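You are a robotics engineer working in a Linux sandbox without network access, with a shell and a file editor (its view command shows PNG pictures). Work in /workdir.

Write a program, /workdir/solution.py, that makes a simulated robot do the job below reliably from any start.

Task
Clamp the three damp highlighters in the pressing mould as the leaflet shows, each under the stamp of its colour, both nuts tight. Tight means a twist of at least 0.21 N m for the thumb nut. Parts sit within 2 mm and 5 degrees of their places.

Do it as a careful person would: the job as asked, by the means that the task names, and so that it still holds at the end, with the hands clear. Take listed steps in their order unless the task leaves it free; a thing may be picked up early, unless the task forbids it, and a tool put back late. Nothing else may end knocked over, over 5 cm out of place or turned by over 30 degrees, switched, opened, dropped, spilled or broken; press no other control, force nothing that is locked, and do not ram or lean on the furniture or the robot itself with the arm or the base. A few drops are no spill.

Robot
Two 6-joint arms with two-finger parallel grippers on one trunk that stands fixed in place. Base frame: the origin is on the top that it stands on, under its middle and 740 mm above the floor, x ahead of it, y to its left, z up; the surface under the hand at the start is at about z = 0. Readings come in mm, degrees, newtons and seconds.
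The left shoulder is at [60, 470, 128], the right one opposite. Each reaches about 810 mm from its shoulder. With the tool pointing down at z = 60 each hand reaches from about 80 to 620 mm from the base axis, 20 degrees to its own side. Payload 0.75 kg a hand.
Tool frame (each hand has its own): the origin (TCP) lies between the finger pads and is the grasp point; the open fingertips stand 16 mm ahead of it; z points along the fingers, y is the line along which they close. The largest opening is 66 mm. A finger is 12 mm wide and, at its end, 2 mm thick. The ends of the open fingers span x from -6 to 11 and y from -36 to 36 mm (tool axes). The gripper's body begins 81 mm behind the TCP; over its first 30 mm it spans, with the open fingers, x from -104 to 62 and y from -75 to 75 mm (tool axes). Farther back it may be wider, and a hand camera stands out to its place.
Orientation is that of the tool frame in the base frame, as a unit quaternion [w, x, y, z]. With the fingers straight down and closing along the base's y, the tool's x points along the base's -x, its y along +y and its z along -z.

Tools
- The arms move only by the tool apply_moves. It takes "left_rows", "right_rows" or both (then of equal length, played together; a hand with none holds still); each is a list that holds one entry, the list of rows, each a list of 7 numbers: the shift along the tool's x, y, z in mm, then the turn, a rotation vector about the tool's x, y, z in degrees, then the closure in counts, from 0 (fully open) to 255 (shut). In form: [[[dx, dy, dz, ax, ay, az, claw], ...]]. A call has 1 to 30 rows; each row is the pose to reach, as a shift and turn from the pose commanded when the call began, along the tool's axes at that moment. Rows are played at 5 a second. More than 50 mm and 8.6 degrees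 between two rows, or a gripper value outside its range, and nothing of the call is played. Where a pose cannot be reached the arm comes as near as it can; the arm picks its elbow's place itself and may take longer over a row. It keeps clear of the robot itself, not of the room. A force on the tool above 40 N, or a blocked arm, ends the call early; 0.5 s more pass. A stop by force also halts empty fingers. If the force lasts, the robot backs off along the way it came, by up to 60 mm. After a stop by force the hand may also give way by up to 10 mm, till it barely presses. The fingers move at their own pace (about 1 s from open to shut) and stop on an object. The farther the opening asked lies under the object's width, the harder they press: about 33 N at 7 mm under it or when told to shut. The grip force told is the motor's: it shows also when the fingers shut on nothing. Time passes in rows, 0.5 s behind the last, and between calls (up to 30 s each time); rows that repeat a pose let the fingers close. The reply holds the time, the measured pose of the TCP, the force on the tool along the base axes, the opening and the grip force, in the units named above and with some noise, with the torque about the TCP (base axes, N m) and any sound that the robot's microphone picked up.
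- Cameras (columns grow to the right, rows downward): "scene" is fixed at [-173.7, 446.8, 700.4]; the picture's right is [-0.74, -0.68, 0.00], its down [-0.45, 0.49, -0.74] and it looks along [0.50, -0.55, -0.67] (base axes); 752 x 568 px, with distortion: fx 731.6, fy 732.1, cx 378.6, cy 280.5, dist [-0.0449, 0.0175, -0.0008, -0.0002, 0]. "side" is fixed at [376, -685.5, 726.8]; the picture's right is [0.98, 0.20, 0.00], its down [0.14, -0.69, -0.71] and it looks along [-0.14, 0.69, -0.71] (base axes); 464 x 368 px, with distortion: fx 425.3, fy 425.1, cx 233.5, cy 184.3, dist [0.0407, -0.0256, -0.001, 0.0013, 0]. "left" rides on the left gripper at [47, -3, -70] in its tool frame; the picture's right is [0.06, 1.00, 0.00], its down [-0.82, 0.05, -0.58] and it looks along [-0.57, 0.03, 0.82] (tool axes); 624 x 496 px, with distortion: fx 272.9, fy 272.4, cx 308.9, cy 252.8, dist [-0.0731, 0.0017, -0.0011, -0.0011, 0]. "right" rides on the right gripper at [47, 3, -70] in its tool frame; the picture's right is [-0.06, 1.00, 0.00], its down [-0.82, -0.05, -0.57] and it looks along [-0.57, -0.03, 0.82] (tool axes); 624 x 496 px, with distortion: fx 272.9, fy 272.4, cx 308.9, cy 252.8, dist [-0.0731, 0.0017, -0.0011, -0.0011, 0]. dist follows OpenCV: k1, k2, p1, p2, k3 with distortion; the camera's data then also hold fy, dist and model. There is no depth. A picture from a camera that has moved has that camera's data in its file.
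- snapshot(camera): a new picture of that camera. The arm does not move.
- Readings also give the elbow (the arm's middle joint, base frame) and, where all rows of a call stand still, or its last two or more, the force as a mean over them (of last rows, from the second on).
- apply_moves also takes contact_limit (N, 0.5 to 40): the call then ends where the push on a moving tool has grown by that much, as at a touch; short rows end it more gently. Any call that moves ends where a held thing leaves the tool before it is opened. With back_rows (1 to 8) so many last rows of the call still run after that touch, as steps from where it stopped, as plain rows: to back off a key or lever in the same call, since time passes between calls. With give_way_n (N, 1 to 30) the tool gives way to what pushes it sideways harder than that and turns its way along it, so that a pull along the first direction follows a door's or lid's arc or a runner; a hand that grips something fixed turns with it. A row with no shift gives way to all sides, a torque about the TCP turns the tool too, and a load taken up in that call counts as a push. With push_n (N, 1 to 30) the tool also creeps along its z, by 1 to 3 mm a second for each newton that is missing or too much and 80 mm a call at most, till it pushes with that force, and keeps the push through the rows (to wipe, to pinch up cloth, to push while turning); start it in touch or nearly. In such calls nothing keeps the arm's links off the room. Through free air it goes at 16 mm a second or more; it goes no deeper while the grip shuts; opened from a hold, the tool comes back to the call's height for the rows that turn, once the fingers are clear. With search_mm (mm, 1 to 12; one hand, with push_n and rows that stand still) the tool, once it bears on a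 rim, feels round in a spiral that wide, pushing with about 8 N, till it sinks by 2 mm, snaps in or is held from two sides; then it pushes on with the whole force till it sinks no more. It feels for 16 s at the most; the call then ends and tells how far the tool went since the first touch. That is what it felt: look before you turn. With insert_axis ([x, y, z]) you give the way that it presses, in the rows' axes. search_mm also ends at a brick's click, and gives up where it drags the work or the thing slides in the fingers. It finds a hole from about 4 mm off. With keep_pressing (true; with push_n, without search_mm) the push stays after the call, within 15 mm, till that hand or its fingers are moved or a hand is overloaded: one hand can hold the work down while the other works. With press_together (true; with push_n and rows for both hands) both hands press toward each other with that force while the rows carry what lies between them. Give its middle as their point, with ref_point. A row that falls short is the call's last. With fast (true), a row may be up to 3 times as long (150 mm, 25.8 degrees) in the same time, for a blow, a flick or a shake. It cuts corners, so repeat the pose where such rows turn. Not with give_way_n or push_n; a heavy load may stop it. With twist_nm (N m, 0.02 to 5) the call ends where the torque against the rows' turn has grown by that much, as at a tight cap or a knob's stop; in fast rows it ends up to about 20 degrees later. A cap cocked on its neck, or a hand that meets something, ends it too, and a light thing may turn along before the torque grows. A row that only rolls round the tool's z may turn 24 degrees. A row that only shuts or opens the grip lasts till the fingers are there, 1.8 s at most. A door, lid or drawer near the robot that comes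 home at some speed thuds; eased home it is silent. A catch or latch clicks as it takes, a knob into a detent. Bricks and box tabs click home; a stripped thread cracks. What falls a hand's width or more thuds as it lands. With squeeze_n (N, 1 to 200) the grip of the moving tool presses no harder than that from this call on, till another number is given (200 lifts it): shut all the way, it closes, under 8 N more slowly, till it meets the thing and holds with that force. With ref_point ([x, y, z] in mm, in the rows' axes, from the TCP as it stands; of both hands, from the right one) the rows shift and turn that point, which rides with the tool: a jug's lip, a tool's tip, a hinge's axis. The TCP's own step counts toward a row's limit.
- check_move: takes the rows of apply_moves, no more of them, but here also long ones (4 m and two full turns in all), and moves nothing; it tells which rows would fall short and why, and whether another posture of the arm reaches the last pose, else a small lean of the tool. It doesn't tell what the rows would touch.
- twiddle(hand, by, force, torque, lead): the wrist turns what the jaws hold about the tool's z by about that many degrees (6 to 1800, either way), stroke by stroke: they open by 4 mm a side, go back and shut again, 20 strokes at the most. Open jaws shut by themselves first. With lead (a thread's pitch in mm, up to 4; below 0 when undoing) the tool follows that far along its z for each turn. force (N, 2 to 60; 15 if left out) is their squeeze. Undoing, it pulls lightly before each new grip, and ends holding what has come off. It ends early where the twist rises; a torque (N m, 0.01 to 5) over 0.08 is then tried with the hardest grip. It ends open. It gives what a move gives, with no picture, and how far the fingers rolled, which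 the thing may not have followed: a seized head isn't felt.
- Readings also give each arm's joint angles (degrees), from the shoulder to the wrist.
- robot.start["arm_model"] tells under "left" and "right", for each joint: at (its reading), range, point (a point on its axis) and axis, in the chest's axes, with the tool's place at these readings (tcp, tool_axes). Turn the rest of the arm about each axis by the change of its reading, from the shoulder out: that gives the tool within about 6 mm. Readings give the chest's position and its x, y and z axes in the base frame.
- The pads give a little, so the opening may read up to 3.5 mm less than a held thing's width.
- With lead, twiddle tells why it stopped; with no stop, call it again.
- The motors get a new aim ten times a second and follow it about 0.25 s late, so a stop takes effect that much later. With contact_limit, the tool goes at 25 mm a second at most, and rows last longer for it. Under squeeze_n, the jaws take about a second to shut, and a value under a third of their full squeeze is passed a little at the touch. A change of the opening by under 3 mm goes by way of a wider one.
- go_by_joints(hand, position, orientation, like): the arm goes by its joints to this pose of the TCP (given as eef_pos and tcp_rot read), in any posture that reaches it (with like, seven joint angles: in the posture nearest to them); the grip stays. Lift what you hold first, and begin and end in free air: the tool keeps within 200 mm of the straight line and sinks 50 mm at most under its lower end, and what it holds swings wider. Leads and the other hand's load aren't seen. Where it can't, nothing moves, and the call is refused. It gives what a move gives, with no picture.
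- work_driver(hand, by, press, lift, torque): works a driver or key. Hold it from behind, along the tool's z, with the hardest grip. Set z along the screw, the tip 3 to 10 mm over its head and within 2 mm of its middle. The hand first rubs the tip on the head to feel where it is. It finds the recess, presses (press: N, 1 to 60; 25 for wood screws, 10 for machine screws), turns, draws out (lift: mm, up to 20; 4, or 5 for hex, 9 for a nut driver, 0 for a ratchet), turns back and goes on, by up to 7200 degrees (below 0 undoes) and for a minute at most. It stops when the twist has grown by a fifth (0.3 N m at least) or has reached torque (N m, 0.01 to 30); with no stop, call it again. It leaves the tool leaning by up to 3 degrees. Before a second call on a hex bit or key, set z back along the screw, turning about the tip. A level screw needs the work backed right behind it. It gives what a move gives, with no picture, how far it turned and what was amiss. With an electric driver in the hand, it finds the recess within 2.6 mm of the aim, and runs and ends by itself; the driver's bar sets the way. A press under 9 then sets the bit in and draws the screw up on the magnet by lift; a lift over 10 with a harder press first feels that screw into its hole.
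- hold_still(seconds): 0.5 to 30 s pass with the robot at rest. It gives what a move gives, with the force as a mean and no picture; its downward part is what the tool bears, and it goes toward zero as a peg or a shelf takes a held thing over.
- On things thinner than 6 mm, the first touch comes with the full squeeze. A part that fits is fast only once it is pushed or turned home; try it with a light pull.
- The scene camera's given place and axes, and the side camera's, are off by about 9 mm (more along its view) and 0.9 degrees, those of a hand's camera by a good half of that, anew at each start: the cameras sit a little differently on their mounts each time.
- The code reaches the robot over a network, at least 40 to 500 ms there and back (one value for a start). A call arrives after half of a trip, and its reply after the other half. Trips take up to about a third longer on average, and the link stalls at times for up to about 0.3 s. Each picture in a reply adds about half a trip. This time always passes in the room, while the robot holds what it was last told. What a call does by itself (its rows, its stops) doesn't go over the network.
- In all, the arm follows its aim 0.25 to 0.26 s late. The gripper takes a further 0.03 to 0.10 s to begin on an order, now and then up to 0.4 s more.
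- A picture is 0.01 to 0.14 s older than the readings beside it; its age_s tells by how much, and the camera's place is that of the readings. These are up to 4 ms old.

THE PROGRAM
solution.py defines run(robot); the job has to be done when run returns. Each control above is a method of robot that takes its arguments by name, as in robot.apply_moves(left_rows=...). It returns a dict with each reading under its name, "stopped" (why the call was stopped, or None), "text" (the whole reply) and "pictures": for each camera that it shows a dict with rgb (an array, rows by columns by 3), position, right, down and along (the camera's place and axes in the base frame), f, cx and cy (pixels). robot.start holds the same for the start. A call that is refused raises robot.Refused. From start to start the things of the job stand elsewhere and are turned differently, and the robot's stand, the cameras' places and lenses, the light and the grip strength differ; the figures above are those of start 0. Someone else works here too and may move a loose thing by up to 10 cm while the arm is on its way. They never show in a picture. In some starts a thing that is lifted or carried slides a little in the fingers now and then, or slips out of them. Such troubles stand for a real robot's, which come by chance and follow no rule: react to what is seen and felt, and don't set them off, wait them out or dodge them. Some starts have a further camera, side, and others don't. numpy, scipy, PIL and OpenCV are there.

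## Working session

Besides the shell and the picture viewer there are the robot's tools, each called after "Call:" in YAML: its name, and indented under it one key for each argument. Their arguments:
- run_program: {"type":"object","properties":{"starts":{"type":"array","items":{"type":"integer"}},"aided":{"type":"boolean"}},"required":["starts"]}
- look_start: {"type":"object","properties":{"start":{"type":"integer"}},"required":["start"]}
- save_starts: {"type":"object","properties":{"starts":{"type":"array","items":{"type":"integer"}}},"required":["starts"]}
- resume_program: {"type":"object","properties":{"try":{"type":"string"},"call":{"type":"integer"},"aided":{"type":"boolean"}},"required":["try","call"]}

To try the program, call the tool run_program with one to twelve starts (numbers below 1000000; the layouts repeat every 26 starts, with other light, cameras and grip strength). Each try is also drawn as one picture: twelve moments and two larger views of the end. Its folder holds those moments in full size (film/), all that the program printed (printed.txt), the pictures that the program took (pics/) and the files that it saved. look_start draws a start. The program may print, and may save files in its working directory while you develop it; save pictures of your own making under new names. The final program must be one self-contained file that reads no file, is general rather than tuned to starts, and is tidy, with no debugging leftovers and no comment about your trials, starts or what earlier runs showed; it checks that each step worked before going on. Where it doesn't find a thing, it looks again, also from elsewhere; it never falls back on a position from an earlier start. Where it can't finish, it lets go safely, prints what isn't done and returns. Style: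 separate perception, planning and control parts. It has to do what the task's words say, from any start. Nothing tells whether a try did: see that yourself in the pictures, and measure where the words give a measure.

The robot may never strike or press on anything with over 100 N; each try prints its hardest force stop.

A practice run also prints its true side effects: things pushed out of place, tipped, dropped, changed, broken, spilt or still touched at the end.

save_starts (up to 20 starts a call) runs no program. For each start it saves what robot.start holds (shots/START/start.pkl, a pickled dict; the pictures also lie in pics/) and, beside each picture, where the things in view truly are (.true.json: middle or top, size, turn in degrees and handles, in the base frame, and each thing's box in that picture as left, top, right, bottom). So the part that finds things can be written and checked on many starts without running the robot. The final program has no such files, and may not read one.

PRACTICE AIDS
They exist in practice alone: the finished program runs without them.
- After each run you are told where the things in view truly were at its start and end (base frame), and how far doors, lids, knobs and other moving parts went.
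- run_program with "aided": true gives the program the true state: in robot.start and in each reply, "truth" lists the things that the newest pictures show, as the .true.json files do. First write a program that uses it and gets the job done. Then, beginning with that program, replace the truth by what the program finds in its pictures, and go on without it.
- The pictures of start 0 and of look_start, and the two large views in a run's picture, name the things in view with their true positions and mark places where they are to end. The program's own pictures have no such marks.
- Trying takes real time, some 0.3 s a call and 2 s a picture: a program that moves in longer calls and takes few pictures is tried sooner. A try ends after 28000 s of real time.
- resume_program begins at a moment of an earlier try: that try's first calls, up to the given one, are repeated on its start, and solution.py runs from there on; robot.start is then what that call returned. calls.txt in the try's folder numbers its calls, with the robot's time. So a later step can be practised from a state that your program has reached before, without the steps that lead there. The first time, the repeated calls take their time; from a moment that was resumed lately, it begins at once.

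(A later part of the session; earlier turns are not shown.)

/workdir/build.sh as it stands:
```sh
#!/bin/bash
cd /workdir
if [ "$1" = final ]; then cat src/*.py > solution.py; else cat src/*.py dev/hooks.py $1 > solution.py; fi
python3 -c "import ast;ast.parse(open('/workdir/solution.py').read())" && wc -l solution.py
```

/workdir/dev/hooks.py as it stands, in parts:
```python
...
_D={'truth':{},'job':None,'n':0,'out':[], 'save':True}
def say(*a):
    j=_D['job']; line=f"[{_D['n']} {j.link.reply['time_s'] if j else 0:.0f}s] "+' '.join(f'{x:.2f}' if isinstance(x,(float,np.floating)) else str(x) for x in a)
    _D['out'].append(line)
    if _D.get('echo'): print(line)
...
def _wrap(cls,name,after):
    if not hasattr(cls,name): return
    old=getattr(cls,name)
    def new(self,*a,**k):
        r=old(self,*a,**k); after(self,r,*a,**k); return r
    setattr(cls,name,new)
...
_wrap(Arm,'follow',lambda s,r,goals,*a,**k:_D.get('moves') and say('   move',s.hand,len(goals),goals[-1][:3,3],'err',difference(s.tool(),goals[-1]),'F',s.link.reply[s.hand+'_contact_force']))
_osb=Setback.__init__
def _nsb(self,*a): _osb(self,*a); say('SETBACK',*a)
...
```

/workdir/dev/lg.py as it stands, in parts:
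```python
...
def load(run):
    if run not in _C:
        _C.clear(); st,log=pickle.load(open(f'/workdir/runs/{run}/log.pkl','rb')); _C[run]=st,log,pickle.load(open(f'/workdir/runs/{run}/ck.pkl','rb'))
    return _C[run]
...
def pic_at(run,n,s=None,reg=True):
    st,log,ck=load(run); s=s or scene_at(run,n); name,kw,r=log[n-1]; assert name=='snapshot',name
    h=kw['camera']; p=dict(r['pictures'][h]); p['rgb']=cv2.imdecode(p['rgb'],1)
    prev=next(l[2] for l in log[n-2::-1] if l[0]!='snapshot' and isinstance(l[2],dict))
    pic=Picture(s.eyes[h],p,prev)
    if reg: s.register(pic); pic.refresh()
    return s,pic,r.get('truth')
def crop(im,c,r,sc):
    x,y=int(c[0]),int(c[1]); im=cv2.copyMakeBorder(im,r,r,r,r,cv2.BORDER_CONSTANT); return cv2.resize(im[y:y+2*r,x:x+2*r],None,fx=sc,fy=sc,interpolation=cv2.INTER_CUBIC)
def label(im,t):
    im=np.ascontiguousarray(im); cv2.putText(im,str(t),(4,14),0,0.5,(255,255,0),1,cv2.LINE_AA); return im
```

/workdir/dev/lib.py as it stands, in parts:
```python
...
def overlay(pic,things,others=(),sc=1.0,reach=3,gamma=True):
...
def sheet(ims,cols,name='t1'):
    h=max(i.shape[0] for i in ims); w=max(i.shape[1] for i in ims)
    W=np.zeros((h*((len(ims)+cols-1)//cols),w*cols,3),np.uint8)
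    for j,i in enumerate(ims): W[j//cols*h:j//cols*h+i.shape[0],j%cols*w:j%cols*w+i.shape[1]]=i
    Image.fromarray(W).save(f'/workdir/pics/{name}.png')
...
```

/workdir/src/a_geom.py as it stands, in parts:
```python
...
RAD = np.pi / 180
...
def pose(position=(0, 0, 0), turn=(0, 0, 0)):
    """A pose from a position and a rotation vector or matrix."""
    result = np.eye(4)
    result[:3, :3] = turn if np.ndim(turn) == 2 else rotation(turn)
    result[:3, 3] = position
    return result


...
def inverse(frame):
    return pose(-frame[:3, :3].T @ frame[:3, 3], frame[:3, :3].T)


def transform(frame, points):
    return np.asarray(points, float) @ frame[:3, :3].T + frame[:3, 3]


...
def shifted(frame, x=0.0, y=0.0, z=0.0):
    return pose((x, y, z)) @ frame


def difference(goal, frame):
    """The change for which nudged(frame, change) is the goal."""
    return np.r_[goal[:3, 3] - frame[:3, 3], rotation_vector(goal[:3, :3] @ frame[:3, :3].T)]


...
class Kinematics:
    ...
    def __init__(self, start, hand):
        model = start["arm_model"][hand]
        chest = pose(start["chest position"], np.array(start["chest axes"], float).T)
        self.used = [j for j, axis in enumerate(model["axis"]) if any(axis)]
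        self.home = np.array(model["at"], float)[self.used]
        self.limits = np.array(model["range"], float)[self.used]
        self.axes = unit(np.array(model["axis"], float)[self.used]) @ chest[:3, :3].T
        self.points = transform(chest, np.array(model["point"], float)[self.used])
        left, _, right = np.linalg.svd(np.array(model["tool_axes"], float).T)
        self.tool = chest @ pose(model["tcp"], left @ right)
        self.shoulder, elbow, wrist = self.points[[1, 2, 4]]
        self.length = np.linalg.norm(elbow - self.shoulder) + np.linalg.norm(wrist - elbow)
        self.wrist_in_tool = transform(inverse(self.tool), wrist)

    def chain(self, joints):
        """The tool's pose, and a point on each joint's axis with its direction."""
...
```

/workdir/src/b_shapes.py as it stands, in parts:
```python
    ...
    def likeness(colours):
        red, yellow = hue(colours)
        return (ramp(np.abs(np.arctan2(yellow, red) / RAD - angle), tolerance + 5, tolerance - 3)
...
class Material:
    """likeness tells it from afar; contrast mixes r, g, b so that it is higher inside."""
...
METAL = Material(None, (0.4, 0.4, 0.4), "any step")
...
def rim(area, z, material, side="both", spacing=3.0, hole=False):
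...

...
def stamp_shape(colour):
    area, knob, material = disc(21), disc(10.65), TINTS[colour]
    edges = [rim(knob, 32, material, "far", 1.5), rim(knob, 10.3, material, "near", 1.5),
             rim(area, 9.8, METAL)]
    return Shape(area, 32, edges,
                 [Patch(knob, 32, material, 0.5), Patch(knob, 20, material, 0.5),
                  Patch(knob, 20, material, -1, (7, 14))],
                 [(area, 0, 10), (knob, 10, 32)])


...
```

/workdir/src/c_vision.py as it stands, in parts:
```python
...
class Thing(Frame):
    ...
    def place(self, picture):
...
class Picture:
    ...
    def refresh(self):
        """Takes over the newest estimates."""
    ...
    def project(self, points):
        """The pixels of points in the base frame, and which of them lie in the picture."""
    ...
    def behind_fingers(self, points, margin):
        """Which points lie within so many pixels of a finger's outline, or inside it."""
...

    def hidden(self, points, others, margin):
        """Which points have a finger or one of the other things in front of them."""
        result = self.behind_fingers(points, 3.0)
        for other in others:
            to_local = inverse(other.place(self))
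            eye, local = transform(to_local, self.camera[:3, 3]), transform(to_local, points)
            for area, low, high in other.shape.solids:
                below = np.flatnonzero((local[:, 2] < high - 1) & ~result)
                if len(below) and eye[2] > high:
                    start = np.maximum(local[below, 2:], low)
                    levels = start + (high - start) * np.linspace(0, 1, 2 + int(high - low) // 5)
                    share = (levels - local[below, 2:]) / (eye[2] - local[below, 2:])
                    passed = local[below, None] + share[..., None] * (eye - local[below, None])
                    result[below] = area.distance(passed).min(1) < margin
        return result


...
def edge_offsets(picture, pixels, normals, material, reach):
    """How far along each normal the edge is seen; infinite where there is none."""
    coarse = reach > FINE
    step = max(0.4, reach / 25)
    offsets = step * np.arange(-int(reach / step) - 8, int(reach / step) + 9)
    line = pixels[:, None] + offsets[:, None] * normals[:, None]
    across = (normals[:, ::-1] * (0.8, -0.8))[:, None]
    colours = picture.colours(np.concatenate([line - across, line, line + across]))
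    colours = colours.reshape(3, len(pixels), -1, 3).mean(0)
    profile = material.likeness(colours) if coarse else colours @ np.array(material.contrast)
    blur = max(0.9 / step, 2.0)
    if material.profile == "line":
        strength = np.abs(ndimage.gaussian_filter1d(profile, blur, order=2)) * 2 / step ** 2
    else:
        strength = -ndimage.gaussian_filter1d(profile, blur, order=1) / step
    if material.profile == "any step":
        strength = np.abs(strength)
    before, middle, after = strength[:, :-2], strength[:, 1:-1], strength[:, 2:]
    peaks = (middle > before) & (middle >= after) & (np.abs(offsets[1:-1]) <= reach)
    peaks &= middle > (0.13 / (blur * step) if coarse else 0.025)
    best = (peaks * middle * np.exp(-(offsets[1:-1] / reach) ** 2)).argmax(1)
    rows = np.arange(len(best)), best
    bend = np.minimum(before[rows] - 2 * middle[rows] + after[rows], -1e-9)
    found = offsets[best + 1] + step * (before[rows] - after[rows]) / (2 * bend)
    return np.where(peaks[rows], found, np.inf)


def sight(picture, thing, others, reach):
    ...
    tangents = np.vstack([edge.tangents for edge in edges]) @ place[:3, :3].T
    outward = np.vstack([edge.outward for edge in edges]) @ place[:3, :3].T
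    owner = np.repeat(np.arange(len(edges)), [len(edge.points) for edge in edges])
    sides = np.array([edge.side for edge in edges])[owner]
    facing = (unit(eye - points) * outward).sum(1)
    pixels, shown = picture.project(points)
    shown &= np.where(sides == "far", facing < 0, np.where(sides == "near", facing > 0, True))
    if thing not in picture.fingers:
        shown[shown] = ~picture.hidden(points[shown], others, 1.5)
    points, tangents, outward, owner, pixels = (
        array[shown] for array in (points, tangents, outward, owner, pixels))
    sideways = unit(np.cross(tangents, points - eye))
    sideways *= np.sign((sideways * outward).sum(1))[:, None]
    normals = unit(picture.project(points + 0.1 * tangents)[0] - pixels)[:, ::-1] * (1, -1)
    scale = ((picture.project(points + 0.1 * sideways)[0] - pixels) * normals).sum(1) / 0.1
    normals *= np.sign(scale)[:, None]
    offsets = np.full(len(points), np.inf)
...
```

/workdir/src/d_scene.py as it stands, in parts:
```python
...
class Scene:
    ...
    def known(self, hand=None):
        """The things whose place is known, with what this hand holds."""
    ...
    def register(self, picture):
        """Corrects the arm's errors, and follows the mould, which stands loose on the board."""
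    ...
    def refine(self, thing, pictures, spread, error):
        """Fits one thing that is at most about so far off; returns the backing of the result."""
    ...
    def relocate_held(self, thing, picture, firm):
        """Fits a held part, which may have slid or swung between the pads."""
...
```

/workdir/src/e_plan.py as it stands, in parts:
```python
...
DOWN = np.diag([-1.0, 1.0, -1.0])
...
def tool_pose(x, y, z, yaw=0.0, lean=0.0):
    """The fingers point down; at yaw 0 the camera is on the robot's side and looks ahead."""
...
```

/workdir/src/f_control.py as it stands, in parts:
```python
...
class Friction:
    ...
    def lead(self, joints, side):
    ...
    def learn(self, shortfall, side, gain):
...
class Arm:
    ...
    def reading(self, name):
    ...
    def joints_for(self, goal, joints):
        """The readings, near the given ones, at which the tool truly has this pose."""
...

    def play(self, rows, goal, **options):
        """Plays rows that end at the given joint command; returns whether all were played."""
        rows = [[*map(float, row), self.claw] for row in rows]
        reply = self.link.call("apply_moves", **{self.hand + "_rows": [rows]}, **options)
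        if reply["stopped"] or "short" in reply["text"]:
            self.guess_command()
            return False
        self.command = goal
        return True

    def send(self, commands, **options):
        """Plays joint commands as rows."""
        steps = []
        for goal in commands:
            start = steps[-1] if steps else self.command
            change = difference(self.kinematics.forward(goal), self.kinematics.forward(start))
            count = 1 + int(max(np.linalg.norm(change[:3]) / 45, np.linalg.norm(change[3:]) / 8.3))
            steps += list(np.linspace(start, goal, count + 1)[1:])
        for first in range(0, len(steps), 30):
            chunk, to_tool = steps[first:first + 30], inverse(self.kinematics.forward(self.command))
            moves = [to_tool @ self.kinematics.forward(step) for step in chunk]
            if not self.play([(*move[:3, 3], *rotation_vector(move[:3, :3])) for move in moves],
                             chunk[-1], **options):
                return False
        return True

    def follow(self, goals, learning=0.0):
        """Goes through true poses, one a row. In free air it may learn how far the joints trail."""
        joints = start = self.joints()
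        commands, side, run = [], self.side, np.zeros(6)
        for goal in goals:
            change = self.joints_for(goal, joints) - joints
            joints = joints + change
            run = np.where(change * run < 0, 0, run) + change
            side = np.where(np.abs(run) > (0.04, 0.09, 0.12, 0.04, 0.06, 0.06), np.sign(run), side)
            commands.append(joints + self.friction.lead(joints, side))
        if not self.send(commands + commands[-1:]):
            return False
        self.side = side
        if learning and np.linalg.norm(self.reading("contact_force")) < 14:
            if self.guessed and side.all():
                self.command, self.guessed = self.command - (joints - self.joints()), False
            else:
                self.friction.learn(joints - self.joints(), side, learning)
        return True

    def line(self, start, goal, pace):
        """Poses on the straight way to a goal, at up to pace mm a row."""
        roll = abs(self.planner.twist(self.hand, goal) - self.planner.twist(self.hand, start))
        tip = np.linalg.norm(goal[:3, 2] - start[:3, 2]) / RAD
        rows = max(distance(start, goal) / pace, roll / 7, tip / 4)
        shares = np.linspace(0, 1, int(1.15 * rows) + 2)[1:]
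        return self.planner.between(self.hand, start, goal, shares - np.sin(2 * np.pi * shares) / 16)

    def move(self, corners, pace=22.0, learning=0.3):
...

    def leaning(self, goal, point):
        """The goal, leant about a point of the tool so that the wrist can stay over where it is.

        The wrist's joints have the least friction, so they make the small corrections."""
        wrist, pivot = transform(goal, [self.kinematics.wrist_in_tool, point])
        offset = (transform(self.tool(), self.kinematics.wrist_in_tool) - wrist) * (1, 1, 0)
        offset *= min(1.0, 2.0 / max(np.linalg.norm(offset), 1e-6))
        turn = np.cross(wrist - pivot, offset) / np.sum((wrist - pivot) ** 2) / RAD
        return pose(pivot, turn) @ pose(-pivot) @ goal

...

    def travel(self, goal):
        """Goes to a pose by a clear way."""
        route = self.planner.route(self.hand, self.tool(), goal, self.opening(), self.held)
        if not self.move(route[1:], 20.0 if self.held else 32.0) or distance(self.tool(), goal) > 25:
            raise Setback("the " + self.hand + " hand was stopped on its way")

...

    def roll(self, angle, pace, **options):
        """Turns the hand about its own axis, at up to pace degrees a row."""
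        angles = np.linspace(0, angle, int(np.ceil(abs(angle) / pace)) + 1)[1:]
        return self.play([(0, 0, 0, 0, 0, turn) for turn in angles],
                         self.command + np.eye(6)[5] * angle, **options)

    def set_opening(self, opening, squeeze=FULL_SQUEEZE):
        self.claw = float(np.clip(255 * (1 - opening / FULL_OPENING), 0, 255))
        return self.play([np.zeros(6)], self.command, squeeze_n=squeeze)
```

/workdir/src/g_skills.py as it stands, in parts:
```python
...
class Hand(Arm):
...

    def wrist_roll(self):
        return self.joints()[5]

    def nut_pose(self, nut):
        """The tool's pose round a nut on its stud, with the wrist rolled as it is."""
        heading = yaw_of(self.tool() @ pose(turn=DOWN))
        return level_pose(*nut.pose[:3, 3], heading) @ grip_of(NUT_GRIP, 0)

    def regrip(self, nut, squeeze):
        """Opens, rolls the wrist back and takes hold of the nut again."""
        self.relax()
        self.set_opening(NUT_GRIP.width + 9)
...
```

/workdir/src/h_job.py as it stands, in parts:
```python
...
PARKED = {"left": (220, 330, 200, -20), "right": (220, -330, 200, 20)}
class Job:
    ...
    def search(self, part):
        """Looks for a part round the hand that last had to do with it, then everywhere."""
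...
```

```bash
cd /workdir; sed -n '/^\[50 /,/^\[71 /p;/^\[143 /,/^\[163 /p' runs/011_start1/trace.txt | sed 's/  */ /g' | cut -c1-150; grep -E "stamp" runs/011_start1/trace.txt | sed -n '4,16p' | sed 's/  */ /g' | cut -c1-170
```

```text
[50 92s] move left 3 [272.2 165.9 46.1] err [ 0.8 -0.1 0. -0. -0.2 0.2] F [0.9, 0.5, 2.0]
[51 93s] move left 2 [272.2 165.9 42.6] err [-0. -0.2 0.4 0. 0.1 0.2] F [0.5, -0.9, 2.2]
[52 94s] move left 2 [272.2 165.8 36.1] err [ 0.5 -0.6 0.4 -0. 0.1 -0.4] F [0.6, -0.8, 1.8]
[53 96s] move left 1 [272.3 165.8 34. ] err [-0.1 0.1 -0.2 0.1 0.1 -0.1] F [0.0, 0.3, 1.4]
[55 98s] move left 2 [272.5 166.1 47.1] err [ 0.4 -0. -0.9 0.2 -0. -0. ] F [-1.0, -1.4, -3.3]
[56 98s] held rose pan 1.00 [ -3.2 -0.1 -18.3] yaw -0.1 tilt [-0.2 0.5] w 42.50 | est-true [-0.7 -1. 0.2] ttilt 0 tz [28.0, 37.0]
[57 106s] move left 26 [342.6 -14.2 56.5] err [ 0.1 -0.1 0.7 0. 0.1 -0.1] F [-1.2, 2.2, 0.6]
[58 106s] held rose pan 1.00 [ -2.9 -0.1 -18.6] yaw -0.1 tilt [-0.4 0.6] w 42.50 | est-true [-2.1 -2. -0.5] ttilt 1 tz [38.0, 47.0]
[59 108s] move left 2 [342.2 -14. 49.9] err [ 1. 0.2 0.4 -0.1 -0. -0. ] F [0.7, 0.5, 0.9]
[60 108s] held rose pan 1.00 [ -2.9 -0.1 -18.7] yaw -0.1 tilt [-0.6 0.5] w 42.50 | est-true [-1.9 -2. -0.4] ttilt 1 tz [32.0, 40.0]
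[61 109s] move left 1 [342.3 -13.9 47.5] err [ 0.2 -0.5 1.5 -0.1 -0.1 0.1] F [-0.2, -0.7, 1.8]
[62 110s] move left 1 [342.3 -13.9 46. ] err [-0.6 0.7 -1. 0. 0.1 -0. ] F [-2.1, 1.9, -0.3]
[63 111s] move left 1 [342.2 -13.9 45. ] err [-0.6 0.5 -0.2 0.2 0.2 0. ] F [-0.3, 3.0, 1.0]
[64 112s] move left 1 [342.2 -13.9 44.9] err [ 0.1 0.7 -0.2 0.2 -0.1 0. ] F [-1.4, 1.8, 0.4]
[65 113s] move left 1 [342.2 -13.9 44.7] err [ 0.5 -0.2 -1. 0. -0.2 0. ] F [1.5, -2.9, 1.3]
[66 114s] move left 1 [342.2 -13.9 44. ] err [-0.4 0.5 -2.2 0.2 0.2 0. ] F [1.1, -2.6, 1.2]
[67 116s] move left 1 [342.2 -13.9 44. ] err [ 0.2 -0.8 2.4 0. 0.1 -0. ] F [-4.6, 6.1, 0.3]
[68 118s] move left 6 [342.2 -14. 39. ] err [ 0.2 -1.1 2.8 -0.5 -0.1 0. ] F [-2.3, 3.9, 3.0]
[69 118s] held rose pan 1.00 [ -2.9 -0.1 -18.7] yaw -0.1 tilt [-0.7 0.4] w 42.50 | est-true [-1.6 -2.1 -0.8] ttilt 1 tz [23.0, 32.0]
[69 118s] PROBE rose pan beside 1.05 over entry -1.12 F [-2.3, 3.9, 3.0]
[70 125s] move left 28 [342.2 -14. 39. ] err [ 0.5 0.2 5. -0.5 -0.4 -0.3] F [2.4, -3.7, -1.8]
[70 125s] WIGGLE rose pan -1.50 1.40
[71 125s] held rose pan 1.00 [ -2.8 -0.1 -18.8] yaw -0.1 tilt [-0.8 0.4] w 42.50 | est-true [-2.3 -1.2 -0.7] ttilt 1 tz [25.0, 34.0]
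[143 235s] move right 1 [344.8 -8.1 45.7] err [-0.5 -1.5 -0.8 -0.5 -0. -0.2] F [-1.6, -3.4, -0.2]
[144 236s] move right 1 [344.8 -8.1 44.7] err [ 0.1 0.5 -1.1 0.1 -0.1 0.2] F [1.5, 1.9, 1.3]
[145 237s] move right 1 [344.7 -8.1 43.7] err [-0.6 -0.5 -0.3 -0.1 0.2 0.2] F [0.5, -0.4, -0.6]
[146 238s] move right 1 [344.8 -8.1 43.7] err [-0.5 -0.6 -0.4 -0.2 0.2 -0.4] F [-2.1, -2.9, 1.0]
[147 239s] move right 1 [344.8 -8.1 43.7] err [-0.5 -0.5 -0.5 -0.3 0.1 -0.2] F [-0.9, -4.0, -0.4]
[148 240s] move right 1 [344.8 -8.1 43.7] err [ 0.6 0.8 -1.1 0.2 -0.2 0.2] F [1.1, 2.3, 0.9]
[149 242s] move right 4 [344.7 -8.1 38.7] err [ 0.6 0.4 2.9 0.2 -0.3 -0. ] F [-2.5, -4.8, 1.7]
[150 242s] held rose pan 1.00 [ -2.6 -0.1 -18.3] yaw 0.2 tilt [0.4 0.4] w 43.00 | est-true [-1. -0.6 0.3] ttilt 1 tz [23.0, 32.0]
[150 242s] PROBE rose pan beside 0.92 over entry -1.06 F [-2.5, -4.8, 1.7]
[151 249s] move right 28 [344.7 -8.1 38.6] err [ 0.2 0.2 2.9 0.1 -0.1 -0.1] F [-2.2, -3.8, 3.5]
[151 249s] WIGGLE rose pan -1.50 1.40
[152 249s] held rose pan 1.00 [ -2.6 -0.1 -18.2] yaw 0.2 tilt [0.4 0.3] w 43.00 | est-true [-1.5 -0.1 0.3] ttilt 1 tz [23.0, 31.0]
[152 249s] PROBE rose pan beside 0.21 over entry -1.03 F [-2.2, -3.8, 3.5]
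[153 251s] move right 2 [344.6 -8. 49.6] err [ 0.7 1.4 2.9 0.4 -0.2 0. ] F [-0.1, 0.0, -2.5]
[154 251s] held rose pan 1.00 [ -2.5 -0.2 -18.5] yaw 0.2 tilt [0.5 0.8] w 43.00 | est-true [-1.4 -0.7 -0.1] ttilt 1 tz [34.0, 42.0]
[155 253s] move right 2 [344.6 -8. 47.4] err [ 0.4 0.4 2.5 0.2 -0.3 -0. ] F [1.5, 2.6, 1.0]
[156 254s] move right 2 [344.6 -8. 45.9] err [ 0.5 0.3 1.8 0.1 -0.1 -0. ] F [1.1, 1.5, 1.5]
[157 255s] move right 1 [344.6 -8. 44.9] err [-0.7 0.5 1.2 0.2 0.2 -0.1] F [-0.2, 0.0, 0.8]
[158 256s] move right 1 [344.6 -8. 45.9] err [-0.7 -0.1 -1.6 -0.1 0.3 0.4] F [-2.4, -2.7, 0.2]
[159 257s] move right 1 [344.6 -8. 44.3] err [-0.8 -0.4 -1.5 -0.1 0.1 0.1] F [1.1, 1.1, 1.8]
[160 258s] move right 1 [344.6 -8. 43.9] err [-0.8 -0.6 -1.3 -0.1 0.2 0.1] F [-1.0, -1.8, 0.0]
[161 259s] move right 1 [344.6 -8. 43.9] err [ 0.5 0.9 0.8 0.1 -0. 0.1] F [-3.9, -7.0, -0.3]
[162 261s] move right 5 [344.6 -8. 38.9] err [ 0.6 1.2 2.8 0.4 -0.3 0. ] F [0.3, 0.1, 0.9]
[163 261s] held rose pan 1.00 [ -2.6 -0.1 -18.3] yaw 0.2 tilt [0.3 0.3] w 43.00 | est-true [-1.3 0.1 0.3] ttilt 1 tz [23.0, 32.0]
[369 569s] === STEP 4 gold stamp cpu 67.87
[369 569s] choose gold stamp left lean 0 spot None
[373 580s] reloc gold stamp 0.95 [249.3 71.1 8.2] yaw -60.2 tilt [-0.3 -0.1] | est-true [-0.8 0. 0.2] ttilt 0 tz [8.0, 40.0]
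[375 582s] reloc gold stamp 0.97 [249.3 71.1 8.2] yaw -60.2 tilt [-0.3 -0. ] | est-true [-0.8 0.1 0.2] ttilt 0 tz [8.0, 40.0]
[382 591s] held gold stamp 1.00 [ -3.2 -0.4 -28. ] yaw 0.2 tilt [-1.5 1.1] w 20.60 | est-true [-1.4 0.2 0.9] ttilt 0 tz [21.0, 53.0]
[384 594s] held gold stamp 0.66 [ -2.6 -0.4 -28.3] yaw 0.2 tilt [-3.1 0.6] w 20.60 | est-true [-1.5 0.6 1.5] ttilt 1 tz [48.0, 81.0]
[386 596s] held gold stamp 0.69 [ -2.6 -0.4 -28.1] yaw 0.2 tilt [-3.1 0.4] w 20.60 | est-true [-1.5 -0. 1.5] ttilt 3 tz [40.0, 75.0]
[395 607s] held gold stamp 0.82 [ -2.7 -0.3 -27.7] yaw 0.2 tilt [-4.4 1. ] w 20.60 | est-true [-1.9 0.2 1.9] ttilt 3 tz [31.0, 66.0]
[395 607s] PROBE gold stamp beside 0.15 over entry -2.29 F [0.7, -1.1, 1.1]
[402 616s] SEATED gold stamp False ([1.7, 1.43], 'in mould [-50.3 0.2 22.9]', np.float64(0.9)) | true rel [ 1. 50. -1.] tilt 0
[402 616s] choose gold stamp left lean 0 spot None
[405 620s] reloc gold stamp 0.93 [344.3 40.2 31.1] yaw -74.9 tilt [-0.3 0.4] | est-true [-1.8 0.3 2.1] ttilt 0 tz [29.0, 62.0]
[407 622s] reloc gold stamp 0.97 [344.3 40.4 30.8] yaw -59.9 tilt [-0.2 0.1] | est-true [-1.8 0.4 1.8] ttilt 0 tz [29.0, 62.0]
```

```bash
cd /workdir; for s in 0 2 3 4 5 7; do grep -A1 -B0 -E "reloc .* pan" runs/009_start$s/trace.txt | grep -B1 sunk | grep -v "^--" | sed 's/  */ /g; s/.*in mould/M/; s/| est-true.*ttilt/tt/; s/.*sunk/sunk/' | paste - - | cut -c1-110; done; python3 - <<'EOF'
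import re,glob
out=[]
for s in (1,3,5,7):
    L=open(f'/workdir/runs/011_start{s}/trace.txt').read().split('\n')
    for i,l in enumerate(L):
        if 'PROBE' in l and 'pan' in l:
            h=L[i-1]; z=float(re.findall(r'-?\d+\.?\d*',h.split('pan')[1])[3]); tz=re.search(r'tz \[([\d.]+), ([\d.]+)',h)
            b,o=map(float,re.search(r'beside (\S+) over entry (\S+)',l).groups())
            out.append((z,b,o,float(tz[1]) if tz else 0))
import numpy as np
A=np.array(out); print(len(A))
for lo,hi in((-17.4,-16),(-17.8,-17.4),(-18.2,-17.8),(-18.6,-18.2),(-19,-18.6),(-22,-19)):
    m=(A[:,0]>lo)&(A[:,0]<=hi)
    if m.any(): print(lo,hi,m.sum(),'over pct',np.percentile(A[m,2],[0,10,50,90]).round(2),'true bottoms',np.unique(A[m,3],return_counts=True), 'beside<0.5 over',np.sort(A[m&(A[:,1]<.5),2]))
EOF
```

```text
M [-52.6 0. 14.8] tt 0 tz [22.0, 30.0]	sunk [-0.1 0.2 1.5 -0.4 -0.4 -0.1]
M [-0.2 -0.2 14.9] tt 0 tz [22.0, 30.0]	sunk [ 0.7 -0.7 1.3 -0.4 -0.1 0. ]
M [54.8 -4.1 16.1] tt 5 tz [21.0, 33.0]	sunk [ 0.4 -1.7 3.3 -1. -0.1 -0.4]
M [-52.6 0. 14.6] tt 0 tz [22.0, 30.0]	sunk [ 1.2 -0.9 0. -0.5 -0.4 0. ]
M [-0.5 -0.1 14.7] tt 0 tz [22.0, 30.0]	sunk [ 0.5 -0.8 2.1 -0.4 -0.2 -0.2]
M [-139. -104. 0.1] tt 0 tz [8.0, 16.0]	sunk [ 0.6 -1.2 0.6 -0.2 -0.1 0.1]
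M [52.4 0. 14.1] tt 0 tz [22.0, 30.0]	sunk [ 0.8 1.4 0.9 0.5 -0.1 -0.1]
M [-52.3 -0.1 14.9] tt 0 tz [22.0, 30.0]	sunk [ 0.6 -0.2 1. -0.3 -0.1 0.2]
M [-0.3 -0.5 14.7] tt 0 tz [22.0, 30.0]	sunk [ 0.3 0.5 2.1 -0.3 -0.2 0. ]
M [53.4 -2.5 15.6] tt 4 tz [21.0, 33.0]	sunk [-1.3 -0.8 2.1 -0.3 -0.1 -0.1]
M [-52.7 0. 14.5] tt 0 tz [22.0, 30.0]	sunk [ 1.4 -1.2 0.5 -0.4 -0.2 -0. ]
M [-0.2 -0. 14.8] tt 0 tz [22.0, 30.0]	sunk [ 0.1 -0.4 0.7 -0.3 -0.1 0.3]
M [53.9 1.7 15.8] tt 4 tz [21.0, 33.0]	sunk [ 0.8 -2.4 3.4 -0.6 -0.6 -0.3]
M [-52.2 -0.1 14.6] tt 0 tz [22.0, 30.0]	sunk [ 0.1 0.1 -0. 0. 0.1 0.2]
M [-0.5 -0. 14.7] tt 0 tz [22.0, 30.0]	sunk [ 0.8 -0.2 0.6 -0.5 -0.6 -0.4]
M [51.6 -0.1 14.5] tt 0 tz [22.0, 30.0]	sunk [ 0. -1.6 1.8 -0.5 -0.2 -0. ]
M [-52.3 -0.6 15. ] tt 0 tz [22.0, 30.0]	sunk [-0.6 -0.4 2. -0.2 -0.1 0.2]
M [-0.4 -0.5 15. ] tt 0 tz [22.0, 30.0]	sunk [-0.4 -1.4 2.2 -0.5 0.1 -0.4]
M [51.8 -0.4 14.7] tt 0 tz [22.0, 30.0]	sunk [-0.3 -1.3 1.5 -0.6 -0.2 -0.1]
198
-17.4 -16 13 over pct [-0.24 -0.21 -0.09  0.54] true bottoms (array([24., 26.]), array([12,  1])) beside<0.5 over [-0.22 -0.17 -0.15]
-17.8 -17.4 47 over pct [-0.78 -0.39 -0.06  0.2 ] true bottoms (array([23., 24., 26.]), array([ 7, 38,  2])) beside<0.5 over [-0.53 -0.5  -0.4  -0.35 -0.17 -0.14 -0.11 -0.06 -0.06 -0.05  0.04  0.12
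  0.2 ]
-18.2 -17.8 40 over pct [-0.83 -0.61 -0.37 -0.03] true bottoms (array([23., 24.]), array([26, 14])) beside<0.5 over [-0.61 -0.6  -0.56 -0.53 -0.47 -0.3  -0.26 -0.26  0.14]
-18.6 -18.2 54 over pct [-1.52 -1.12 -0.74  0.11] true bottoms (array([22., 23., 24., 25.]), array([ 3, 37, 12,  2])) beside<0.5 over [-1.17 -1.05 -1.03 -0.92 -0.86 -0.69 -0.65  0.  ]
-19 -18.6 37 over pct [-1.63 -1.14 -0.72  0.08] true bottoms (array([22., 23., 24., 25.]), array([ 3, 21, 11,  2])) beside<0.5 over [-1.63 -1.04 -0.83]
-22 -19 6 over pct [-2.26 -2.26 -1.82 -1.1 ] true bottoms (array([22., 23.]), array([4, 2])) beside<0.5 over [-2.25 -1.39]
```

```bash
cd /workdir; grep -E "held gold stamp|SEATED gold stamp" runs/011_start5/trace.txt | sed 's/  */ /g' | cut -c1-150 | head -7
cat > dev/q2.py <<'EOF'
exec(open('/workdir/dev/lg.py').read())
ims=[]
for a in sys.argv[1:]:
    run,ns=a.split(':')
    for n in ns.split(','):
        held=n[0]=='h'; n=int(n[1:])
        s,pic,tr=pic_at(run,n); t=s.stamps['gold']
        if held: t.holder=pic.eye.hand; t.pose=pose(turn=DOWN)@pose((-3,0,-28.5))
        else: t.pose=s.mould.pose@pose((-52,0,21.5))
        s.register(pic); r=s.relocate_held(t,pic,False) if held else s.refine(t,[pic],(3,3,2,3,3,2),4); pic.refresh()
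        P=pose(turn=DOWN)@t.pose if held else inverse(s.mould.pose)@t.pose
        print(n,round(r,2),P[:3,3],P[:2,2]/RAD)
        c=pic.project(transform(t.place(pic),[(0,0,20)]))[0][0]; sc=2.4; R=82
        im=overlay(pic,[t],s.known(pic.eye.hand),sc); ims.append(label(crop(im,c*sc,int(R*sc),1),n))
sheet(ims,4)
EOF
python3 dev/q2.py 011_start1:h382,h384,h395,s402,s492 011_start5:$(grep -E "held gold stamp|SEATED gold stamp" runs/011_start5/trace.txt | head -5 | sed -n '1p;3p;5p' | awk '{n=substr($1,2); printf "%s%s%s", (NR>1?",":""), ($3=="held"?"h":"s"), n}')
```

```text
[730 1134s] held gold stamp 0.47 [ -5. -0.4 -27.1] yaw 0.4 tilt [9.2 1.6] w 20.80 | est-true [1.6 0.8 1.5] ttilt 0 tz [14.0, 46.0]
[733 1142s] held gold stamp 1.00 [ -4.6 -0.3 -27.7] yaw 0.4 tilt [8.4 1.1] w 20.80 | est-true [2.4 1.4 0.4] ttilt 2 tz [20.0, 54.0]
[758 1171s] held gold stamp 1.00 [ -4.9 -0.1 -27.7] yaw 0.0 tilt [8.5 0.1] w 20.50 | est-true [2.9 1.8 0.7] ttilt 0 tz [21.0, 53.0]
[760 1175s] held gold stamp 0.97 [ -5. -0.2 -27.4] yaw 0.0 tilt [8.2 0.3] w 20.50 | est-true [2.9 0.8 1.3] ttilt 1 tz [50.0, 83.0]
[762 1177s] held gold stamp 0.97 [ -5.1 -0.2 -27.5] yaw 0.0 tilt [8.3 0.7] w 20.50 | est-true [3.2 1.7 1. ] ttilt 1 tz [43.0, 75.0]
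[771 1187s] held gold stamp 1.00 [ -5.1 -0.2 -27.8] yaw 0.0 tilt [9. 0.7] w 20.50 | est-true [4. 1.5 0.6] ttilt 1 tz [31.0, 64.0]
[781 1199s] SEATED gold stamp False ([2.22, 0.46], 'in mould [-51.7 2.2 22. ]', np.float64(1.0)) | true rel [ 2. 52. -1.] tilt 0
382 1.0 [ -3.22  -0.2  -27.91] [-1.64  0.57]
384 0.67 [ -2.87  -0.   -28.78] [-1.34 -0.63]
395 0.79 [ -3.16   0.   -27.77] [-2.4  -0.78]
402 0.95 [-50.31   0.25  22.91] [-0.64 -0.53]
492 1.0 [-51.19   0.15  24.15] [-2.49  0.05]
730 0.5 [ -2.3    0.07 -28.88] [1.15 0.18]
758 0.97 [ -4.12  -0.   -27.32] [ 5.35 -0.08]
762 1.0 [ -3.16   0.15 -24.33] [-3.38 -0.08]
```

View /workdir/pics/t1.png

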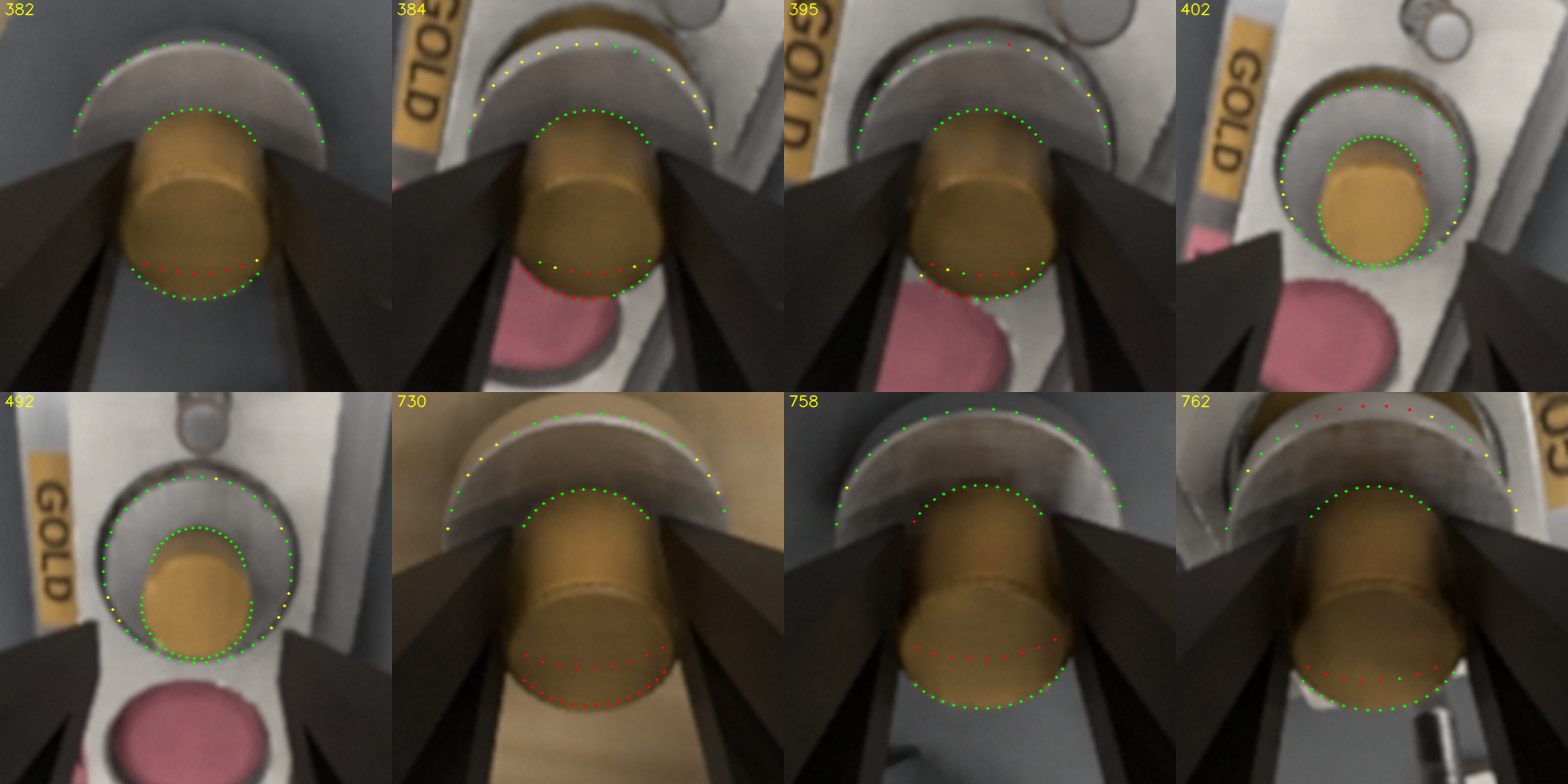

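```bash
cd /workdir; for s in 0 2; do n=$(grep snapshot runs/011_start$s/calls.txt | tail -1 | cut -d' ' -f1); echo last snapshot $n; awk -v n=$n '$1>n-3 && $1<n+48 {printf "%s:%.1f ", $1, $2-p} {p=$2} END {print ""}' runs/011_start$s/calls.txt; done; head -3 runs/011_start0/calls.txt; python3 - <<'EOF'
import pickle
st,log=pickle.load(open('/workdir/runs/011_start7/log.pkl','rb'))
print(st['arm_model']['left']); print(st['arm_model']['right']['axis'])
EOF
```

```text
last snapshot 567
565:1.2 566:1.8 567:0.2 568:1.5 569:1.8 570:2.6 571:0.9 572:1.2 573:1.0 574:1.2 575:1.2 576:1.5 577:1.0 578:1.0 579:1.1 580:1.0 581:1.2 582:1.2 583:1.3 584:1.6 585:0.9 586:1.0 587:1.2 588:1.0 589:1.2 590:1.5 591:1.0 592:1.0 593:1.2 594:1.0 595:1.4 596:1.2 597:0.9 598:1.3 599:1.0 600:1.5 601:1.0 602:1.0 603:1.1 604:1.0 605:1.4 606:1.2 607:1.2 608:1.6 609:0.9 610:1.0 611:1.2 612:1.0 613:1.2 614:1.2 
last snapshot 909
907:1.4 908:1.9 909:0.2 910:1.4 911:1.6 912:2.5 913:1.0 914:1.9 915:0.9 916:1.4 917:1.2 918:1.1 919:1.2 920:1.1 921:1.4 922:0.9 923:1.0 924:1.1 925:0.9 926:1.2 927:1.5 928:0.9 929:1.0 930:1.1 931:1.0 932:1.2 933:1.1 934:1.2 935:1.1 936:1.2 937:1.5 938:1.0 939:0.9 940:1.5 941:1.0 942:1.2 943:1.1 944:1.2 945:1.1 946:1.2 947:1.5 948:1.0 949:1.0 950:1.5 951:0.9 952:1.2 953:1.6 954:1.0 955:0.9 956:1.2 
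1 1.4 s apply_moves
2 1.6 s snapshot
3 5.7 s apply_moves
{'at': [40.49, 7.16, 0.0, 81.8, 0.0, 91.69, 40.43], 'range': [[-175.0, 175.0], [-104.0, 70.0], [0.0, 0.0], [2.0, 178.0], [-175.0, 175.0], [-105.0, 126.0], [-175.0, 175.0]], 'point': [[60.0, 470.0, -48.0], [60.0, 470.0, 0.0], [60.0, 470.0, 0.0], [133.4, 407.4, 290.3], [285.5, 277.5, 293.9], [361.5, 212.6, 295.7], [360.6, 213.4, 191.0]], 'axis': [[0.0, 0.0, -1.0], [0.6493, 0.7606, 0.0], [0.0, 0.0, 0.0], [0.6493, 0.7606, 0.0], [-0.7604, 0.6491, -0.0182], [0.6493, 0.7606, 0.0], [0.0085, -0.0073, 0.9999]], 'slides': [False, False, False, False, False, False, False], 'tcp': [359.9, 214.1, 96.0], 'tool_axes': [[-1.0, 0.0002, 0.0077], [0.0003, 1.0, 0.0073], [-0.0077, 0.0073, -0.9999]]}
[[0.0, 0.0, 1.0], [-0.7978, 0.6029, 0.0], [0.0, 0.0, 0.0], [-0.7978, 0.6029, 0.0], [0.598, 0.7913, 0.1274], [-0.7978, 0.603, -0.0008], [-0.0062, -0.0095, -0.9999]]
```

```bash
cd /workdir; cat > dev/sub.py <<'EOF'
def sub(path, *pairs):
    path='/workdir/'+path; s=open(path).read()
    for a,b in pairs:
        assert s.count(a)==1,(path,a,s.count(a))
        s=s.replace(a,b)
    open(path,'w').write(s)
def span(path,a,b,new):
    path='/workdir/'+path; s=open(path).read(); assert s.count(a)==1,(a,s.count(a)); i=s.index(a); j=s.index(b,i+1) if b else len(s)
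    open(path,'w').write(s[:i]+new+s[j:])
EOF
python3 - <<'EOF'
exec(open('/workdir/dev/sub.py').read())
sub('src/a_geom.py',("        self.wrist_in_tool = transform(inverse(self.tool), wrist)\n","        self.wrist_in_tool = transform(inverse(self.tool), wrist)\n        self.roll_sense = np.sign(self.axes[5] @ self.tool[:3, 2])\n"))
sub('src/b_shapes.py',("""    edges = [rim(knob, 32, material, "far", 1.5), rim(knob, 10.3, material, "near", 1.5),
             rim(area, 9.8, METAL)]""","""    edges = [rim(knob, 32, Material(material.likeness, (0.7, 0.7, 0.7), "any colour"), "far", 1.5),
             rim(knob, 10.3, material, "near", 1.5), rim(area, 9.6, METAL, spacing=4.0)]"""))
span('src/c_vision.py',"    profile = material.likeness(colours) if coarse","    before, middle, after",'''    blur = max(0.9 / step, 2.0)

    def slope(values, order=1):
        return ndimage.gaussian_filter1d(values, blur, axis=1, order=order) / step ** order

    if coarse:
        strength = -slope(material.likeness(colours))
    elif material.profile == "any colour":
        strength = np.linalg.norm(slope(colours * material.contrast), axis=-1)
    elif material.profile == "line":
        strength = 2 * np.abs(slope(colours @ np.array(material.contrast), 2))
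    else:
        strength = -slope(colours @ np.array(material.contrast))
        strength = np.abs(strength) if material.profile == "any step" else strength
''')
sub('src/c_vision.py',("""    def hidden(self, points, others, margin):
        \"\"\"Which points have a finger or one of the other things in front of them.\"\"\"
        result = self.behind_fingers(points, 3.0)
        for other in others:
""","""    def hidden(self, points, thing, others):
        \"\"\"Which points of a thing have a finger, another thing or itself in front of them.\"\"\"
        result = self.behind_fingers(points, 3.0)
        for other in others + [thing]:
            margin = -1.2 if other is thing else 1.5
"""),("picture.hidden(points[shown], others, 1.5)","picture.hidden(points[shown], thing, others)"))
span('src/f_control.py',"    def follow(self, goals","    def line(self",'''    def drive(self, targets, learning, resting=()):
        """Goes through joint readings, one a row. In free air it may learn how far they trail."""
        joints, commands, side, run = self.joints(), [], self.side, np.zeros(6)
        for target in targets:
            change, joints = target - joints, target
            run = np.where(change * run < 0, 0, run) + change
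            side = np.where(np.abs(run) > (0.04, 0.09, 0.12, 0.04, 0.06, 0.06), np.sign(run), side)
            side[list(resting)] = 0
            commands.append(joints + self.friction.lead(joints, side))
        if not self.send(commands + commands[-1:]):
            return False
        self.side = side
        if learning and np.linalg.norm(self.reading("contact_force")) < 14:
            if self.guessed and side.all():
                self.command, self.guessed = self.command - (joints - self.joints()), False
            else:
                self.friction.learn(joints - self.joints(), side, learning)
        return True

    def follow(self, goals, learning):
        """Goes through true poses, one a row."""
        targets = [self.joints()]
        for goal in goals:
            targets.append(self.joints_for(goal, targets[-1]))
        return self.drive(targets[1:], learning)

''')
span('src/f_control.py',"    def leaning(self","    def travel(self",'''    def nudge(self, goals, point, sinking, learning):
        """Takes a point of the tool through nearby goals by the wrist alone, which has the least
        friction, with the shoulder if it is to sink. The tool leans a little on the way."""
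        joints, tool = self.joints(), self.tool()
        jacobian = self.kinematics.jacobian(joints)[1]
        rates = np.vstack([jacobian[:3] + np.cross(jacobian[3:].T * RAD, tool[:3, :3] @ point).T,
                           jacobian[5]])
        resting, wanted = ([0, 2], [0, 1, 2, 3]) if sinking else ([0, 1, 2], [0, 1, 3])
        rates[:, resting] = 0
        targets = []
        for goal in goals:
            change = np.r_[transform(goal, point) - transform(tool, point), difference(goal, tool)[5]]
            targets.append(joints + np.linalg.pinv(rates[wanted]) @ change[wanted])
        return self.drive(targets, learning, resting)

    def miss(self, goal, point):
        """How far a point of the tool is beside and over its goal, and the tool's turn from it."""
        tool = self.tool()
        x, y, z = transform(tool, point) - transform(goal, point)
        return np.hypot(x, y), z, abs(difference(goal, tool)[5])

    def centre(self, goal, point, tolerance):
        for _ in range(5):
            beside, _, turn = self.miss(goal, point)
            if np.hypot(beside, 1.2 * turn) < tolerance:
                break
            self.nudge([goal], point, False, 0.35)

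    def sink(self, goal, point, learning):
        """Lowers a point of the tool by a few millimetres, gently."""
        height = self.miss(goal, point)[1]
        rises = np.linspace(height, 0, 2 + int(abs(height) / 2))[1:]
        return self.nudge([shifted(goal, z=rise) for rise in rises], point, True, learning)

    def creep(self, goal, point, height, tolerance):
        """Comes down to a height over a goal, with a point of the tool dead over its place."""
        if self.miss(goal, point)[1] > height + 4.5:
            self.move([shifted(goal, z=height + 3)], 4)
        if self.miss(goal, point)[1] > height + 0.8:
            self.sink(shifted(goal, z=height), point, 0.5)
        self.centre(goal, point, tolerance)

''')
span('src/f_control.py',"    def roll(self","    def set_opening",'''    def wrist_roll(self):
        """How far the hand is rolled about its own z from the middle of its range."""
        return self.kinematics.roll_sense * self.joints()[5]

    def roll(self, angle, pace):
        """Turns the hand about its own z, at up to pace degrees a row."""
        angles = np.linspace(0, angle, int(abs(angle) / pace) + 2)[1:]
        return self.play([(0, 0, 0, 0, 0, turn) for turn in angles],
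                         self.command + np.eye(6)[5] * self.kinematics.roll_sense * angle)

''')
sub('src/f_control.py',("def play(self, rows, goal, **options):","def play(self, rows, goal, **options):"),("def send(self, commands, **options):","def send(self, commands):"),("""                             chunk[-1], **options):""","""                             chunk[-1]):"""))
sub('dev/hooks.py',("_osb=Setback","_wrap(Arm,'nudge',lambda s,r,goals,point,sinking,*a,**k:_D.get('moves') and say('   nudge',s.hand,len(goals),sinking,'err',transform(s.tool(),point)-transform(goals[-1],point),difference(s.tool(),goals[-1])[3:],'F',s.link.reply[s.hand+'_contact_force']))\n_osb=Setback"))
EOF
cat > dev/n2.py <<'EOF'

def _run(robot):
    _D['save']=False; j=Job(robot); rng=np.random.default_rng(1)
    for h,sg in (('left',1),('right',-1)):
        a=j.hands[h]; o=j.hands['right' if sg>0 else 'left']; o.move([tool_pose(*PARKED[o.hand])],32); R=[]
        for k in range(7):
            g=tool_pose(rng.uniform(290,350),sg*rng.uniform(0,110),rng.uniform(125,135),rng.uniform(-60,60)); P=np.array([0,0,19.])
            a.move([shifted(g,*rng.uniform(-60,60,2)*(1,.3),25)],32); a.move([shifted(g,z=14)]); a.move([shifted(g,z=6)],5); m0=a.miss(g,P); n=_D['n']
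            a.creep(g,P,2.5,0.45); m1=a.miss(g,P); n=_D['n']-n; a.sink(shifted(g,z=-1),P,0); m2=a.miss(shifted(g,z=-1),P)
            R.append([m0[0],m0[1]-6,m1[0],m1[1]-2.5,n,*m2,np.linalg.norm(difference(a.tool(),g)[3:5])])
        print(h,'beside0 dz0 beside1 dz1 calls beside2 dz2 turn2 tilt'); print(np.array(R).T)
EOF
./build.sh dev/n2.py
```

```text
1960 solution.py
```

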